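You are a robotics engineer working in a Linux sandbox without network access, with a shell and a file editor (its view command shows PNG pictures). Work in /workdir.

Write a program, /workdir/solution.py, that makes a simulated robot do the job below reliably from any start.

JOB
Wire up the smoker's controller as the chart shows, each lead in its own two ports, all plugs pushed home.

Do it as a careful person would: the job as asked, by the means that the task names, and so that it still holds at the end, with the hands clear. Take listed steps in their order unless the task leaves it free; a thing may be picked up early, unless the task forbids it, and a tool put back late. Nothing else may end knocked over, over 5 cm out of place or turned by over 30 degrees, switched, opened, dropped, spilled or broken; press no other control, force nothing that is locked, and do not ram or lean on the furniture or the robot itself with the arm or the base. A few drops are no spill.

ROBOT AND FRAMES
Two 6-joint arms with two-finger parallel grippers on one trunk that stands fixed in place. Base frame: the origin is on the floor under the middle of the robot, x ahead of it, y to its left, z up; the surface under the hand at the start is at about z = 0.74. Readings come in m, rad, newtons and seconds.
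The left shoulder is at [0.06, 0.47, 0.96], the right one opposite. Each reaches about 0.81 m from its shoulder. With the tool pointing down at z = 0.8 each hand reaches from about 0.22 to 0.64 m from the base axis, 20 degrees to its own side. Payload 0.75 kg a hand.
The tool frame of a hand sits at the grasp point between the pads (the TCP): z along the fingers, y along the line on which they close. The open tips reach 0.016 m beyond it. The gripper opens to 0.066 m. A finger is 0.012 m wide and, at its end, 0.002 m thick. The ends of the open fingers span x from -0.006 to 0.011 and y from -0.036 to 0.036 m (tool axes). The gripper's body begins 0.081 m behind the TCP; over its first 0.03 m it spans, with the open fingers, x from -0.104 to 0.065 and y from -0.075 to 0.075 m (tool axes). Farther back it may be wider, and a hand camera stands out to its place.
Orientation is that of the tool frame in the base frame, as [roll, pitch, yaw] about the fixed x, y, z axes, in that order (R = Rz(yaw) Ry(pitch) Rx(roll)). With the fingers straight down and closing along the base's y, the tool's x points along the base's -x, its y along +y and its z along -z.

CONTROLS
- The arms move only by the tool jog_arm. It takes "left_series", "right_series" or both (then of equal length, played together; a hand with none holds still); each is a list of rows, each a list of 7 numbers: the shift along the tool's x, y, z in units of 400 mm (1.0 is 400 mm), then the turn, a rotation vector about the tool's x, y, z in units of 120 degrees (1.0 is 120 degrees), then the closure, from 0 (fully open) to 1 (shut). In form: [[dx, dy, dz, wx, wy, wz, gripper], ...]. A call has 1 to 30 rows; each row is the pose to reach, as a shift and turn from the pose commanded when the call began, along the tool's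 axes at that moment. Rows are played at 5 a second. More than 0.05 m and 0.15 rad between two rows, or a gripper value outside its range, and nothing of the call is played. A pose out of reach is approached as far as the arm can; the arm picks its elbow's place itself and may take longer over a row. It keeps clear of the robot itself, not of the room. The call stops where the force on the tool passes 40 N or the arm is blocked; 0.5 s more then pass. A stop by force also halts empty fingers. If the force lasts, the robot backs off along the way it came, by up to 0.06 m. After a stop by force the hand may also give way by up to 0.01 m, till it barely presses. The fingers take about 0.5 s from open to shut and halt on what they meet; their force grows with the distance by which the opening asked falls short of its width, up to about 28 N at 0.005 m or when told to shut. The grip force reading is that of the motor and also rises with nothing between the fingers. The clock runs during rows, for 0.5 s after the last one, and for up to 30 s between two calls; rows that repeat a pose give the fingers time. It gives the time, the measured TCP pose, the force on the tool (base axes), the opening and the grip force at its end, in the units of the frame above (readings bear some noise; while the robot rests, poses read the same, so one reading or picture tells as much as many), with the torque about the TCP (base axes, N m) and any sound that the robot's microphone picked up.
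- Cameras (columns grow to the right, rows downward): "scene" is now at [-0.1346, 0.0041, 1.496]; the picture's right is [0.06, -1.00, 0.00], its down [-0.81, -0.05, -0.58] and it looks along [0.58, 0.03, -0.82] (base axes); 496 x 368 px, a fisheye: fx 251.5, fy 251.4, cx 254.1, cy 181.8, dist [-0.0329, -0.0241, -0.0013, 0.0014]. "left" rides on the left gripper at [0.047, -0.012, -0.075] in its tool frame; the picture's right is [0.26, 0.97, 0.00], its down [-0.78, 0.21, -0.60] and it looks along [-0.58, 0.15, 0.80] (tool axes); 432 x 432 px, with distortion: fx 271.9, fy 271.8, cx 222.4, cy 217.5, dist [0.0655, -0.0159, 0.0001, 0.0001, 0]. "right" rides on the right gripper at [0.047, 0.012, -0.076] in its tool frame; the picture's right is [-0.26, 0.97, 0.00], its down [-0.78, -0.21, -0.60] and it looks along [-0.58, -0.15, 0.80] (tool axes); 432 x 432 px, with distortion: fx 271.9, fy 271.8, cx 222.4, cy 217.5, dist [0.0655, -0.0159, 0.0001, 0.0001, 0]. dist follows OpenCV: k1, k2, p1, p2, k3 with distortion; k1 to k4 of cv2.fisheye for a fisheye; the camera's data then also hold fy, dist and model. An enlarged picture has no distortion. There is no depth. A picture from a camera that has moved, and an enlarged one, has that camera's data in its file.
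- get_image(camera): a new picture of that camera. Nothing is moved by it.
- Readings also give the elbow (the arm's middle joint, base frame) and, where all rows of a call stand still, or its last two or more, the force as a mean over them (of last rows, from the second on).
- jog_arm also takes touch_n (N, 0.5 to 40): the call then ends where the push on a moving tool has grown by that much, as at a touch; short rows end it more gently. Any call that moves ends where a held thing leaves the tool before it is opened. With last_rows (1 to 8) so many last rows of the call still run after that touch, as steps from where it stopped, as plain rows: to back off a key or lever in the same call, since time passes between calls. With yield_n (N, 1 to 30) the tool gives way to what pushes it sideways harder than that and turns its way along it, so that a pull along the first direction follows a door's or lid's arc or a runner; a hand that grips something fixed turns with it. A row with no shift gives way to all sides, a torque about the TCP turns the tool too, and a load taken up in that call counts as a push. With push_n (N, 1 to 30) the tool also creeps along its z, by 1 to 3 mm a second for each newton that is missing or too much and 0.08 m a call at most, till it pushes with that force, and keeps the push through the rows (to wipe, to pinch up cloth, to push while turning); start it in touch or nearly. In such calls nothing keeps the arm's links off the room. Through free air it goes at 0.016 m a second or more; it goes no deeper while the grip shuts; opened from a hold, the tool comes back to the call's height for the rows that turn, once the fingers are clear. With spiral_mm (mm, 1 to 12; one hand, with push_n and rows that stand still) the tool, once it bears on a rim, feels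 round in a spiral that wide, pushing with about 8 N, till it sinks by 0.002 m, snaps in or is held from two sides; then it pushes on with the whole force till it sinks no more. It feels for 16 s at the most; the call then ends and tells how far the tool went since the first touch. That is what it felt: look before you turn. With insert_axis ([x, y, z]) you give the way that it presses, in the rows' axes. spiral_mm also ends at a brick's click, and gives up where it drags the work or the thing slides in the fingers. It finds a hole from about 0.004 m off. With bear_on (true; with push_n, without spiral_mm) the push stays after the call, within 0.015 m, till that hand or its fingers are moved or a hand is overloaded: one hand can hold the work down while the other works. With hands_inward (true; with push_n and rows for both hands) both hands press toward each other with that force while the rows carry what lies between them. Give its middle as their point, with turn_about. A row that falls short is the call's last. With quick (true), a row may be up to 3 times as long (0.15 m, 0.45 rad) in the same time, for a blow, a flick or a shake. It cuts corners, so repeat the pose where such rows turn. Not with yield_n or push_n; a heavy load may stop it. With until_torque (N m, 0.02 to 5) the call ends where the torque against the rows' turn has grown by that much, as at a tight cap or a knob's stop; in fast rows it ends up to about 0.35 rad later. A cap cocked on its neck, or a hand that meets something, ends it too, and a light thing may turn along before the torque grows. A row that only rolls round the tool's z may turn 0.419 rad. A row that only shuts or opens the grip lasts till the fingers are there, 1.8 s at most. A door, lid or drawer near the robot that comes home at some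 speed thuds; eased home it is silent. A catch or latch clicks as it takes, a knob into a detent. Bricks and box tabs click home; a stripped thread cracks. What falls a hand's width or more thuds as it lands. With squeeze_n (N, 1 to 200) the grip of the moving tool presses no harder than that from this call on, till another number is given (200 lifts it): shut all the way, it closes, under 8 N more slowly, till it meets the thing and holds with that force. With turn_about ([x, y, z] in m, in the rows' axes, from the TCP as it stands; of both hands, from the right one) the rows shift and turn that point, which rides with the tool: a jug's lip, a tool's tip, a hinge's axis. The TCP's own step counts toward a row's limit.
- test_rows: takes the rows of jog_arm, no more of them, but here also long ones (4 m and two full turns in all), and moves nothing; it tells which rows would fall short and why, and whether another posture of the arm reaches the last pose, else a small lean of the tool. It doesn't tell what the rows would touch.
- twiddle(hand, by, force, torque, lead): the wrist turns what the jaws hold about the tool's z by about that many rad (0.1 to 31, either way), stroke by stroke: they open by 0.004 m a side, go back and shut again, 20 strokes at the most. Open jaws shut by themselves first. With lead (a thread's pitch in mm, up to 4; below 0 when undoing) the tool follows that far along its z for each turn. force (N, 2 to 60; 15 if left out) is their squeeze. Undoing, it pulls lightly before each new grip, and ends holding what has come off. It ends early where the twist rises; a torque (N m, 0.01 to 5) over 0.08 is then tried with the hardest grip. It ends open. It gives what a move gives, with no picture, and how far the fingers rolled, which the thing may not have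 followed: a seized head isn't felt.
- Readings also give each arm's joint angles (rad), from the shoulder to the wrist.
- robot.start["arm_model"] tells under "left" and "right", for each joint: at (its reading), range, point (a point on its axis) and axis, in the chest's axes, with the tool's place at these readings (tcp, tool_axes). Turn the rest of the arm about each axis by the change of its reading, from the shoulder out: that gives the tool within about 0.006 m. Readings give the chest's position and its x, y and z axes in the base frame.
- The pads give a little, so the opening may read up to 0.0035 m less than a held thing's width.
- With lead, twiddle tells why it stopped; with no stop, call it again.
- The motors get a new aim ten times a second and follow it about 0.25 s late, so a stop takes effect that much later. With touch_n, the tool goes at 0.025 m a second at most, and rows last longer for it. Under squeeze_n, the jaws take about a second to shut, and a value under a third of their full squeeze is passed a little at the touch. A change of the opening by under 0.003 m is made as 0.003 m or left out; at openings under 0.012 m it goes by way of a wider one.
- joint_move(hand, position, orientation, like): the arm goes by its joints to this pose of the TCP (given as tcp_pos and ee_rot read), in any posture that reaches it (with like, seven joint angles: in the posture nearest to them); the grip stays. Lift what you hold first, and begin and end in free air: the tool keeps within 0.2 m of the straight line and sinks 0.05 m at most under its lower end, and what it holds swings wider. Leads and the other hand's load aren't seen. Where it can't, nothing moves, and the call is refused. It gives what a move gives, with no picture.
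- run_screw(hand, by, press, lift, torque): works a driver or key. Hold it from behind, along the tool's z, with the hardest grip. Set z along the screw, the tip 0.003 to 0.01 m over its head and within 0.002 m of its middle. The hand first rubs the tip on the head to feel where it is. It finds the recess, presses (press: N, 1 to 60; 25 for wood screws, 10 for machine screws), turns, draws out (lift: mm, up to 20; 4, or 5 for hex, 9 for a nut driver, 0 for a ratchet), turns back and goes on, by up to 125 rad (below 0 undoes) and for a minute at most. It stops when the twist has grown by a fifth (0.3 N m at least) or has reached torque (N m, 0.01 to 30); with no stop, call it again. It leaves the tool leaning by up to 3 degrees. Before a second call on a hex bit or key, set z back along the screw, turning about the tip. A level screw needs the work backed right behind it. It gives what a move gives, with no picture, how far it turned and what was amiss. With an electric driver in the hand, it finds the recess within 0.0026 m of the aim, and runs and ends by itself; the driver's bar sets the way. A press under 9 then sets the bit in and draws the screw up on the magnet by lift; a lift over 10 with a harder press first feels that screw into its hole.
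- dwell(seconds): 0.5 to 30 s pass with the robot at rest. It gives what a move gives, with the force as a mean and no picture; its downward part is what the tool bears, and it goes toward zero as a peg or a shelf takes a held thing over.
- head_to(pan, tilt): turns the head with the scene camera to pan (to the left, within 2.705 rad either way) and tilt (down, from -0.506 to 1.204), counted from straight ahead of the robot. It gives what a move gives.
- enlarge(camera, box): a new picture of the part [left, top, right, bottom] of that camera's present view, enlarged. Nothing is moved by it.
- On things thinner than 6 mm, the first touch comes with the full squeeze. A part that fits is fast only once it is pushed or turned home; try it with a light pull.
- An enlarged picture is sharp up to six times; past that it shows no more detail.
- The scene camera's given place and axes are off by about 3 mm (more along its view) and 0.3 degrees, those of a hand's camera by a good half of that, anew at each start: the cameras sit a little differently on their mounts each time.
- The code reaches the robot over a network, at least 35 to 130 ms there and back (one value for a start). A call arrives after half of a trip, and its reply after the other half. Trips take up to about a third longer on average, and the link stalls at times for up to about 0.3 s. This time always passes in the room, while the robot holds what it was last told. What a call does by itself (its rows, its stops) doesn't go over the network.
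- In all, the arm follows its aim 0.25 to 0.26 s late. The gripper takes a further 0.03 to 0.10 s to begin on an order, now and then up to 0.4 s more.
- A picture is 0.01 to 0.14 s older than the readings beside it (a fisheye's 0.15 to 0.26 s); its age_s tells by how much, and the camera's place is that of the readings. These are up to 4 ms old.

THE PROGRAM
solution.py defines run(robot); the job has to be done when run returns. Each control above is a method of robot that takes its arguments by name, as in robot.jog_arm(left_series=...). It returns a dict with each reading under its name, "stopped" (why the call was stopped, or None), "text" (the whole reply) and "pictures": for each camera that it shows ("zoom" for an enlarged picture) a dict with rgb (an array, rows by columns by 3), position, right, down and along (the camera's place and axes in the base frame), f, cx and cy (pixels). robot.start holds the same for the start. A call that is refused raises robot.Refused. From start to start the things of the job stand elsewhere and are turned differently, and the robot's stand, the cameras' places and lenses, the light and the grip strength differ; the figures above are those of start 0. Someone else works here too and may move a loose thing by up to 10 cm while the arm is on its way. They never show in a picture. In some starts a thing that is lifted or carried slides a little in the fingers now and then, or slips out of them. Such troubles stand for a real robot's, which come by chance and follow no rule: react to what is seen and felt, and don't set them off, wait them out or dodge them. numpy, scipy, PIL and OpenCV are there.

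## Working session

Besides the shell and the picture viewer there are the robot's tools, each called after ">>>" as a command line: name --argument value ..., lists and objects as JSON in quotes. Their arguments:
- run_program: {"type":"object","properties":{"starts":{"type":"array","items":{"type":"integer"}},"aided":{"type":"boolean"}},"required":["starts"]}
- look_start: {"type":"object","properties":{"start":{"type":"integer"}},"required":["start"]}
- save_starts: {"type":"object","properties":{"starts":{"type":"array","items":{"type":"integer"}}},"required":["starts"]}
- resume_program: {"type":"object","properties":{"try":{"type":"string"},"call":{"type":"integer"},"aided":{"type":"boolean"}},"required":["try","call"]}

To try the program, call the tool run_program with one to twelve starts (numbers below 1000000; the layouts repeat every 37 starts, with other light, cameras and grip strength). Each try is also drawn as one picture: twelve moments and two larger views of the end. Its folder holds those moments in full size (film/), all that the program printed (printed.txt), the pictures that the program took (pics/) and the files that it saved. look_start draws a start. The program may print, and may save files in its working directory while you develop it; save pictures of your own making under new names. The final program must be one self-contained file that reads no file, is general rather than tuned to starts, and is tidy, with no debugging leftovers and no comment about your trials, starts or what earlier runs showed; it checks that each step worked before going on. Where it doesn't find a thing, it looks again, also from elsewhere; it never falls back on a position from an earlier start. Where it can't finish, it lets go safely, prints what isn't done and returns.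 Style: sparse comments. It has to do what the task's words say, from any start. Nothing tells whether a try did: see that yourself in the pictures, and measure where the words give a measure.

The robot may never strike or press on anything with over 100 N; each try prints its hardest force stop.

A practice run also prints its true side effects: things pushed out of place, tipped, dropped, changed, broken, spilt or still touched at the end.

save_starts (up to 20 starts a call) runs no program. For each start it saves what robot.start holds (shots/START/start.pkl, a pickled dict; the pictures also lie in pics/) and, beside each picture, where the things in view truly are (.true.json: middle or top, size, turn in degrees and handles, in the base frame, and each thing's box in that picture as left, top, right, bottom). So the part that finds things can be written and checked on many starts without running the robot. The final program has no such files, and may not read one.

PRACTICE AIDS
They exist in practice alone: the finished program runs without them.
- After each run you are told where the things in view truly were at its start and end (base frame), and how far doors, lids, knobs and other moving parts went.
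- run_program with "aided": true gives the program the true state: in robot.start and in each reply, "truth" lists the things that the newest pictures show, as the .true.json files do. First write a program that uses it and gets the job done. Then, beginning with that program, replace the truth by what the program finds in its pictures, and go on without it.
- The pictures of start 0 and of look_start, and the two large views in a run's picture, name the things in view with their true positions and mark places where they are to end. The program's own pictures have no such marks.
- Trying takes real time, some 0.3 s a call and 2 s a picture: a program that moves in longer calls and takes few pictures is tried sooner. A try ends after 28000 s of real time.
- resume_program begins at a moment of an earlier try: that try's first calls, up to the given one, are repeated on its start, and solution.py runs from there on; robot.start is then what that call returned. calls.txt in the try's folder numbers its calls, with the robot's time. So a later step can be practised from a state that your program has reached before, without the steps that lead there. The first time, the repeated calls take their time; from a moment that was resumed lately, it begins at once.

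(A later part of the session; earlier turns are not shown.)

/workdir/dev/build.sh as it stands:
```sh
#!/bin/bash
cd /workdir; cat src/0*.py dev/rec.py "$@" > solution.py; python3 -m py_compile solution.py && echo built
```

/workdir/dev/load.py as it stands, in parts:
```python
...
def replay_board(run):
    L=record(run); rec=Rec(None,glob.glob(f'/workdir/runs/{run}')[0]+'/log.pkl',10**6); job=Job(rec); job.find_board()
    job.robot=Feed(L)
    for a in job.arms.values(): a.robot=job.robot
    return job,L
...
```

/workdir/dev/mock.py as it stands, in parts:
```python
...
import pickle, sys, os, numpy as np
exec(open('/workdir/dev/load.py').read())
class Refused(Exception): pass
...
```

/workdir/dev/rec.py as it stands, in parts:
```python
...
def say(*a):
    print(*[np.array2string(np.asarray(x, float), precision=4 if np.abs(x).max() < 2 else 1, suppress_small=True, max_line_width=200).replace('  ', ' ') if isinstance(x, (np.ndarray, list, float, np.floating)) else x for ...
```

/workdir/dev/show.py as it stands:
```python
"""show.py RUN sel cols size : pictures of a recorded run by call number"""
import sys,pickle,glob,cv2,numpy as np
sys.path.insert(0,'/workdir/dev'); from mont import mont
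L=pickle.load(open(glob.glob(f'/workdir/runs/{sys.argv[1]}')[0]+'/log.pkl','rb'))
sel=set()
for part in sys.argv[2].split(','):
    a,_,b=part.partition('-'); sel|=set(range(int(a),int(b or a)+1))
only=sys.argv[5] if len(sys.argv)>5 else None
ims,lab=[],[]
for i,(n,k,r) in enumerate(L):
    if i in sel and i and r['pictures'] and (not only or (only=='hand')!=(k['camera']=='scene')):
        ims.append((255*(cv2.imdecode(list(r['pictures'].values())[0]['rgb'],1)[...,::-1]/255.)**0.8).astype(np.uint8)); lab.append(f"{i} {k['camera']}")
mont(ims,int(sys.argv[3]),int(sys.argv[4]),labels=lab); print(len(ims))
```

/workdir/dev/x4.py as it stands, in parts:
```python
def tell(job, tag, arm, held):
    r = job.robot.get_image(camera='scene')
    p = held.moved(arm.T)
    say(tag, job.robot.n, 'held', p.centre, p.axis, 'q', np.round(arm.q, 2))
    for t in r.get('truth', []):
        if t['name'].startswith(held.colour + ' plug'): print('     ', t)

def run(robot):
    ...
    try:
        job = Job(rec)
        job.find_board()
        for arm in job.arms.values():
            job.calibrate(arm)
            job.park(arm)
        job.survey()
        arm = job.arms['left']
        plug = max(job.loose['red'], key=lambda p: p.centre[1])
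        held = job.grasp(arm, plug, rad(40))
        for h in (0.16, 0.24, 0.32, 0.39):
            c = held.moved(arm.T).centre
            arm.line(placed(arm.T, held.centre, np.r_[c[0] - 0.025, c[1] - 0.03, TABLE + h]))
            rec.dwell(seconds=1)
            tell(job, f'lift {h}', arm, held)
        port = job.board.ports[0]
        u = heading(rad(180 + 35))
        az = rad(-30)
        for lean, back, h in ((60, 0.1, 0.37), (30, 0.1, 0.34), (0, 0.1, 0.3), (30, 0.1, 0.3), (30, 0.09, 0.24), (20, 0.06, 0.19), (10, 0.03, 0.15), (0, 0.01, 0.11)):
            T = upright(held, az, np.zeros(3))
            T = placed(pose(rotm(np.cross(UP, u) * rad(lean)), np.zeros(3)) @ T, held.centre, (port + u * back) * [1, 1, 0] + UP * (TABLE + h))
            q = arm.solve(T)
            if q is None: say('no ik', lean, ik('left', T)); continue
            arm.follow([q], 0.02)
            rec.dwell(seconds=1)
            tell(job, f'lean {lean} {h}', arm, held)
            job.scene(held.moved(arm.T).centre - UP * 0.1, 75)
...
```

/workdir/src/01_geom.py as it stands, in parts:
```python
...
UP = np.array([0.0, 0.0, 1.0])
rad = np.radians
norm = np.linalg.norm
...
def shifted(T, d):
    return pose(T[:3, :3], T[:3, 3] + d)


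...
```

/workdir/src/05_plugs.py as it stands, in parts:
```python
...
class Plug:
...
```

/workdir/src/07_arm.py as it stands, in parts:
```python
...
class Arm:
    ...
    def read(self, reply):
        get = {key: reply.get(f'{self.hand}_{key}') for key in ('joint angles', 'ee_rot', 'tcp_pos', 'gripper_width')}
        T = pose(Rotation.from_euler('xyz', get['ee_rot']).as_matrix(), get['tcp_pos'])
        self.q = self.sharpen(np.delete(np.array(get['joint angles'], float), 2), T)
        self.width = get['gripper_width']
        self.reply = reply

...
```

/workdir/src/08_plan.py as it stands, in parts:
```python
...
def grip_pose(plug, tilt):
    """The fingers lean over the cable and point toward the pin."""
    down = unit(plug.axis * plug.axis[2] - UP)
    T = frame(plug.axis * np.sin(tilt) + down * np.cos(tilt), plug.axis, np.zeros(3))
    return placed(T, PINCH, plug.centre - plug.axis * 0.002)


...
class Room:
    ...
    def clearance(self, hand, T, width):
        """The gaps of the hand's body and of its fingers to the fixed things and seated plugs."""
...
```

>>> resume_program --try "013_start0" --call 52 --aided true

```text
start 0: the program crashed; ended at 92 s after 10 calls; force stops 1, the hardest at 40 N; side effects: none; picture: runs/016_start0/film.png
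truly, at the start (base frame, m): red lead middle [0.466, 0.259, 0.748]; red plug middle [0.433, 0.097, 0.747], turned 165.0 degrees; orange lead middle [0.439, -0.231, 0.743]; orange plug middle [0.442, -0.065, 0.747], turned 9.0 degrees; orange plug middle [0.435, -0.396, 0.747], turned 2.0 degrees; purple lead middle [0.316, 0.189, 0.743]; purple plug middle [0.335, 0.354, 0.747], turned 3.0 degrees; purple plug middle [0.296, 0.025, 0.747], turned -4.0 degrees; yellow lead middle [0.413, 0.101, 0.743]; yellow plug middle [0.432, 0.268, 0.747], turned 3.0 degrees; yellow plug middle [0.395, -0.066, 0.747], turned -3.0 degrees; green lead middle [0.316, -0.326, 0.745]; green plug middle [0.294, -0.158, 0.747], turned 5.0 degrees; green plug middle [0.33, -0.495, 0.747], turned -177.0 degrees; blue lead middle [0.321, -0.226, 0.75]; blue plug middle [0.327, -0.059, 0.747], turned -4.0 degrees
truly, at the end (base frame, m): red lead middle [0.466, 0.259, 0.748]; red plug middle [0.512, 0.419, 0.747], turned -13.0 degrees; red plug middle [0.433, 0.097, 0.747], turned 165.0 degrees; orange lead middle [0.439, -0.231, 0.743]; orange plug middle [0.435, -0.396, 0.747], turned 2.0 degrees; purple lead middle [0.316, 0.189, 0.743]; purple plug middle [0.335, 0.354, 0.747], turned 3.0 degrees; purple plug middle [0.296, 0.025, 0.747], turned -4.0 degrees; yellow lead middle [0.413, 0.101, 0.743]; yellow plug middle [0.432, 0.268, 0.747], turned 3.0 degrees; yellow plug middle [0.395, -0.066, 0.747], turned -3.0 degrees; green lead middle [0.316, -0.326, 0.745]; green plug middle [0.294, -0.158, 0.747], turned 5.0 degrees; green plug middle [0.33, -0.495, 0.747], turned -177.0 degrees; blue lead middle [0.321, -0.226, 0.75]; blue plug middle [0.327, -0.059, 0.747], turned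 -4.0 degrees
left [ 0.09  0.07 -0.48  0.16 -0.29  2.21] [-0.5  1.9 -0.3  0.9  0.4 -0.8 -0.4  0.8  0.1]
right [ 1.18  0.26  0.17 -5.15 -2.46  5.29] [-7.   7.8  0.3 -0.2 -0.4 -4.2  1.4 -1.8 -0.7]
sight 2 0.9308 0.8562 [0.5164 0.4208 0.7481] [ 0.2399 0.9708 -0.0037]
sight 2 0.9412 0.8812 [0.5164 0.4207 0.7484] [ 0.2354 0.9719 -0.006 ]
Traceback (most recent call last):
  File "solution.py", line 1077, in run
    held = job.grasp(arm, plug, rad(40))
  File "solution.py", line 1018, in grasp
    arm.settle(shifted(goal, UP * 0.012), 0.002)
    ~~~~~~~~~~^^^^^^^^^^^^^^^^^^^^^^^^^^^^^^^^^^
  File "solution.py", line 779, in settle
    self.line(goal)
    ~~~~~~~~~^^^^^^
  File "solution.py", line 774, in line
    raise Trouble(f'the {self.hand} arm was stopped: {stopped}')
<run_path>.Trouble: the left arm was stopped: stopped in row 1 (left hand): the force on the tool passed its limit at 40 N (the readings are from after the stop); the commanded pose is now the measured one
```

```bash
cd /workdir && cat > dev/t.py <<'E'
exec(open('/workdir/dev/load.py').read())
job,L=replay_board('013_start0')
p=Plug('red',[0.5164,0.4207,0.7484],[0.2354,0.9719,0])
for tilt in (40,35,30,25,20):
    print(tilt,[np.round(job.room.clearance('left',shifted(grip_pose(p,rad(tilt)),UP*h),0.034),3) for h in (0.025,0.012,0)])
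E
python3 dev/t.py; sed -i "s/job.loose\['red'\]/job.loose['yellow']/; s/job.board.ports\[0\]/job.board.ports[1]/" dev/x4.py; dev/build.sh dev/x4.py
```

```text
40 [array([0.002, 0.041]), array([0.   , 0.041]), array([0.   , 0.033])]
35 [array([0.013, 0.044]), array([0.   , 0.044]), array([0.   , 0.039])]
30 [array([0.024, 0.047]), array([0.011, 0.047]), array([0.   , 0.045])]
25 [array([0.034, 0.051]), array([0.021, 0.051]), array([0.009, 0.051])]
20 [array([0.039, 0.055]), array([0.031, 0.055]), array([0.02 , 0.055])]
built
```

>>> resume_program --try "013_start0" --call 52 --aided true

```text
start 0: the program crashed; ended at 101 s after 20 calls; force stops 0; side effects: wc yellow lead a is still touched; picture: runs/017_start0/film.png
truly, at the start (base frame, m): red lead middle [0.466, 0.259, 0.748]; red plug middle [0.433, 0.097, 0.747], turned 165.0 degrees; orange lead middle [0.439, -0.231, 0.743]; orange plug middle [0.442, -0.065, 0.747], turned 9.0 degrees; orange plug middle [0.435, -0.396, 0.747], turned 2.0 degrees; purple lead middle [0.316, 0.189, 0.743]; purple plug middle [0.335, 0.354, 0.747], turned 3.0 degrees; purple plug middle [0.296, 0.025, 0.747], turned -4.0 degrees; yellow lead middle [0.413, 0.101, 0.743]; yellow plug middle [0.432, 0.268, 0.747], turned 3.0 degrees; yellow plug middle [0.395, -0.066, 0.747], turned -3.0 degrees; green lead middle [0.316, -0.326, 0.745]; green plug middle [0.294, -0.158, 0.747], turned 5.0 degrees; green plug middle [0.33, -0.495, 0.747], turned -177.0 degrees; blue lead middle [0.321, -0.226, 0.75]; blue plug middle [0.327, -0.059, 0.747], turned -4.0 degrees
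truly, at the end (base frame, m): red lead middle [0.465, 0.259, 0.748]; red plug middle [0.512, 0.419, 0.748], turned -13.0 degrees; orange lead middle [0.439, -0.231, 0.743]; orange plug middle [0.435, -0.396, 0.747], turned 2.0 degrees; purple lead middle [0.316, 0.189, 0.743]; purple plug middle [0.335, 0.354, 0.747], turned 3.0 degrees; yellow lead middle [0.383, 0.102, 0.872]; yellow plug middle [0.386, 0.212, 0.981], turned 1.0 degrees; green lead middle [0.316, -0.326, 0.745]; green plug middle [0.33, -0.495, 0.747], turned -177.0 degrees; blue lead middle [0.321, -0.226, 0.75]; blue plug middle [0.324, -0.393, 0.748], turned -167.0 degrees
left [ 0.09  0.07 -0.48  0.16 -0.29  2.21] [-0.5  1.9 -0.3  0.9  0.4 -0.8 -0.4  0.8  0.1]
right [ 1.18  0.26  0.17 -5.15 -2.46  5.29] [-7.   7.8  0.3 -0.2 -0.4 -4.2  1.4 -1.8 -0.7]
sight 3 0.9394 0.8875 [0.4353 0.2671 0.7504] [0.1102 0.9939 0.0064]
sight 2 0.9432 0.8875 [0.4351 0.2672 0.7496] [0.1107 0.9939 0.002 ]
down [ 0.6 -0.5 0.7 -7.4 -0.6 2.4]
down [ 0.6 -0.5 0.7 -7.4 -0.6 2.4] [-7.  5.4 4.9]
shut 0.0137 [ 0.0035 -0.0006 0.012 ] [0.7707 0.0024 0.6372]
in hand 0.5375 [0.0035 0.0009 0.0115] [0.7783 0.0067 0.6278]
in hand 0.5188 [0.0033 0.0009 0.0119] [0.7865 0.0008 0.6176]
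lift 0.16 69 held [0.4125 0.2385 0.9007] [0.0977 0.9947 0.0323] q [ 0.83 0.62 1.33 -0.5  1.7 -0.81]
      {'name': 'yellow plug', 'centre': [0.41, 0.24, 0.901], 'size': [0.015, 0.015, 0.052], 'yaw': 3.0, 'tilt': 91, 'foot_top_z': [0.893, 0.91]}
      {'name': 'yellow plug', 'centre': [0.393, -0.042, 0.749], 'size': [0.015, 0.015, 0.052], 'yaw': -158.0, 'tilt': 85, 'foot_top_z': [0.737, 0.76]}
lift 0.24 72 held [0.3887 0.21  0.9798] [0.0929 0.9952 0.0298] q [ 0.9  0.57 1.14 -0.5  1.94 -0.86]
      {'name': 'yellow plug', 'centre': [0.386, 0.212, 0.981], 'size': [0.015, 0.015, 0.052], 'yaw': 1.0, 'tilt': 91, 'foot_top_z': [0.973, 0.989]}
      {'name': 'yellow plug', 'centre': [0.389, -0.005, 0.752], 'size': [0.015, 0.015, 0.052], 'yaw': -103.0, 'tilt': 65, 'foot_top_z': [0.733, 0.771]}
Traceback (most recent call last):
  File "solution.py", line 1080, in run
    arm.line(placed(arm.T, held.centre, np.r_[c[0] - 0.025, c[1] - 0.03, TABLE + h]))
    ~~~~~~~~^^^^^^^^^^^^^^^^^^^^^^^^^^^^^^^^^^^^^^^^^^^^^^^^^^^^^^^^^^^^^^^^^^^^^^^^^
  File "solution.py", line 772, in line
    stopped = self.follow(self.straight(goal, step), step * 1.3, free)
                          ~~~~~~~~~~~~~^^^^^^^^^^^^
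  File "solution.py", line 768, in straight
    raise Trouble(f'the {self.hand} arm does not reach there')
<run_path>.Trouble: the left arm does not reach there
```

```bash
cd /workdir && python3 - <<'E'
s=open('dev/x4.py').read()
s=s.replace("for h in (0.16, 0.24, 0.32, 0.39):","for h in (0.16, 0.24):")
s=s.replace("((60, 0.1, 0.37), (30, 0.1, 0.34),","((80, 0.1, 0.38), (60, 0.1, 0.37), (30, 0.1, 0.34),")
s=s.replace("if t['name'].startswith(held.colour + ' plug'): print('     ', t)","if t['name'].startswith(held.colour + ' plug') and norm(t['centre'] - p.centre) > 0.02: say('     free', np.array(t['centre']) - p.centre, t['centre'], t['yaw'], t['tilt'])")
open('dev/x4.py','w').write(s)
E
dev/build.sh dev/x4.py
```

```text
built
```

>>> resume_program --try "013_start0" --call 52 --aided true

```text
start 0: the program ran to its end; ended at 133 s after 56 calls; force stops 0; side effects: wc yellow lead a is still touched; picture: runs/018_start0/film.png
truly, at the start (base frame, m): red lead middle [0.466, 0.259, 0.748]; red plug middle [0.433, 0.097, 0.747], turned 165.0 degrees; orange lead middle [0.439, -0.231, 0.743]; orange plug middle [0.442, -0.065, 0.747], turned 9.0 degrees; orange plug middle [0.435, -0.396, 0.747], turned 2.0 degrees; purple lead middle [0.316, 0.189, 0.743]; purple plug middle [0.335, 0.354, 0.747], turned 3.0 degrees; purple plug middle [0.296, 0.025, 0.747], turned -4.0 degrees; yellow lead middle [0.413, 0.101, 0.743]; yellow plug middle [0.432, 0.268, 0.747], turned 3.0 degrees; yellow plug middle [0.395, -0.066, 0.747], turned -3.0 degrees; green lead middle [0.316, -0.326, 0.745]; green plug middle [0.294, -0.158, 0.747], turned 5.0 degrees; green plug middle [0.33, -0.495, 0.747], turned -177.0 degrees; blue lead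 middle [0.321, -0.226, 0.75]; blue plug middle [0.327, -0.059, 0.747], turned -4.0 degrees
truly, at the end (base frame, m): red lead middle [0.467, 0.259, 0.748]; red plug middle [0.512, 0.42, 0.748], turned -13.0 degrees; red plug middle [0.435, 0.097, 0.748], turned 160.0 degrees; orange lead middle [0.439, -0.231, 0.743]; orange plug middle [0.442, -0.065, 0.747], turned 9.0 degrees; orange plug middle [0.435, -0.396, 0.747], turned 2.0 degrees; purple lead middle [0.306, 0.19, 0.743]; purple plug middle [0.335, 0.353, 0.748], turned 2.0 degrees; purple plug middle [0.292, 0.027, 0.748], turned 12.0 degrees; yellow lead middle [0.434, 0.128, 0.812]; yellow plug middle [0.495, 0.188, 0.846], turned -24.0 degrees; yellow plug middle [0.312, 0.083, 0.748], turned 102.0 degrees; green lead middle [0.316, -0.326, 0.745]; green plug middle [0.33, -0.495, 0.747], turned -177.0 degrees; blue lead middle [0.321, -0.226, 0.75]; blue plug middle [0.327, -0.059, 0.747], turned -4.0 degrees
left [ 0.09  0.07 -0.48  0.16 -0.29  2.21] [-0.5  1.9 -0.3  0.9  0.4 -0.8 -0.4  0.8  0.1]
right [ 1.18  0.26  0.17 -5.15 -2.46  5.29] [-7.   7.8  0.3 -0.2 -0.4 -4.2  1.4 -1.8 -0.7]
sight 3 0.9403 0.8875 [0.4353 0.267 0.7504] [0.1101 0.9939 0.0069]
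sight 2 0.9431 0.8875 [0.4351 0.2672 0.7496] [0.1108 0.9938 0.0017]
down [-0.2 0.4 -0.3 6.4 5.5 -1.2]
down [-0.2 0.4 -0.3 6.4 5.5 -1.2] [-11.1  9.2  5.5]
shut 0.0137 [0.0033 0.0002 0.0108] [ 0.7624 -0.0012 0.6471]
in hand 0.5687 [0.0029 0.0009 0.0109] [0.7788 0.0044 0.6273]
in hand 0.5 [0.0027 0.0011 0.0115] [ 0.788 -0.0002 0.6157]
lift 0.16 69 held [0.4139 0.2372 0.9005] [0.1055 0.9937 0.038 ] q [ 0.83 0.62 1.33 -0.51 1.7 -0.81]
     free [-0.0199 -0.2792 -0.1525] [ 0.394 -0.042 0.748] -164. 85
lift 0.24 72 held [0.3903 0.2094 0.98 ] [0.1037 0.994 0.0338] q [ 0.9  0.56 1.15 -0.5  1.93 -0.87]
     free [-0.0013 -0.2124 -0.228 ] [ 0.389 -0.003 0.752] -109. 65
lean 80 0.38 75 held [0.4223 0.1386 1.126 ] [ 0.8085 0.5629 -0.1716] q [ 1.1 0.1 2.1 -2.2 1.2 1.2]
     free [-0.0523 -0.0626 -0.286 ] [0.37 0.076 0.84 ] 112. 5
lean 60 0.37 79 held [0.4231 0.1394 1.1115] [ 0.7171 0.492 -0.4936] q [ 1.1 0.  2. -1.9 1.  1.2]
     free [-0.0551 -0.0504 -0.2705] [0.368 0.089 0.841] 114. 3
lean 30 0.34 83 held [0.4251 0.1385 1.081 ] [ 0.4092 0.2843 -0.867 ] q [ 1.02 -0.03 1.95 -1.39 0.71 1.12]
     free [-0.0471 -0.0465 -0.251 ] [0.378 0.092 0.83 ] 121. 3
lean 0 0.3 87 held [0.4234 0.1381 1.0403] [-0.0033 -0.0021 -1.  ] q [ 0.85 -0.04 1.92 -0.59 0.46 0.71]
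     free [-0.0314 -0.0381 -0.2393] [0.392 0.1  0.801] 130. 3
lean 30 0.3 91 held [0.4248 0.1365 1.0372] [ 0.3991 0.278 -0.8737] q [ 1.  0.  2. -1.6 0.7 1.3]
     free [-0.0358 -0.0385 -0.2562] [0.389 0.098 0.781] 124. 4
lean 30 0.24 95 held [0.4324 0.1426 0.9805] [ 0.412  0.2882 -0.8644] q [ 1.  0.1 2.1 -1.8 0.7 1.6]
     free [-0.0524 -0.0716 -0.2185] [0.38 0.071 0.762] 127. 34
lean 20 0.19 99 held [0.4569 0.1615 0.9292] [ 0.2846 0.1974 -0.9381] q [ 0.8 0.2 2.1 -2.  0.5 1.9]
     free [-0.0609 -0.0835 -0.1772] [0.396 0.078 0.752] 104. 65
lean 10 0.15 103 held [0.4794 0.1784 0.8874] [ 0.1367 0.0965 -0.9859] q [ 0.7 0.3 2.1 -2.3 0.3 2.3]
     free [-0.1684 -0.0944 -0.1354] [0.311 0.084 0.752] 86. 66
lean 0 0.11 107 held [0.498 0.1895 0.8497] [ 0.0017 0.0008 -1.  ] q [ 0.6 0.4 2.1 -2.9 0.2 2.9]
     free [-0.186 -0.1065 -0.1017] [0.312 0.083 0.748] 102. 90
```

```bash
cd /workdir && python3 dev/show.py 018_start0 76,80,84,88,92,96,100,104,108 3 496
```

```text
9
```

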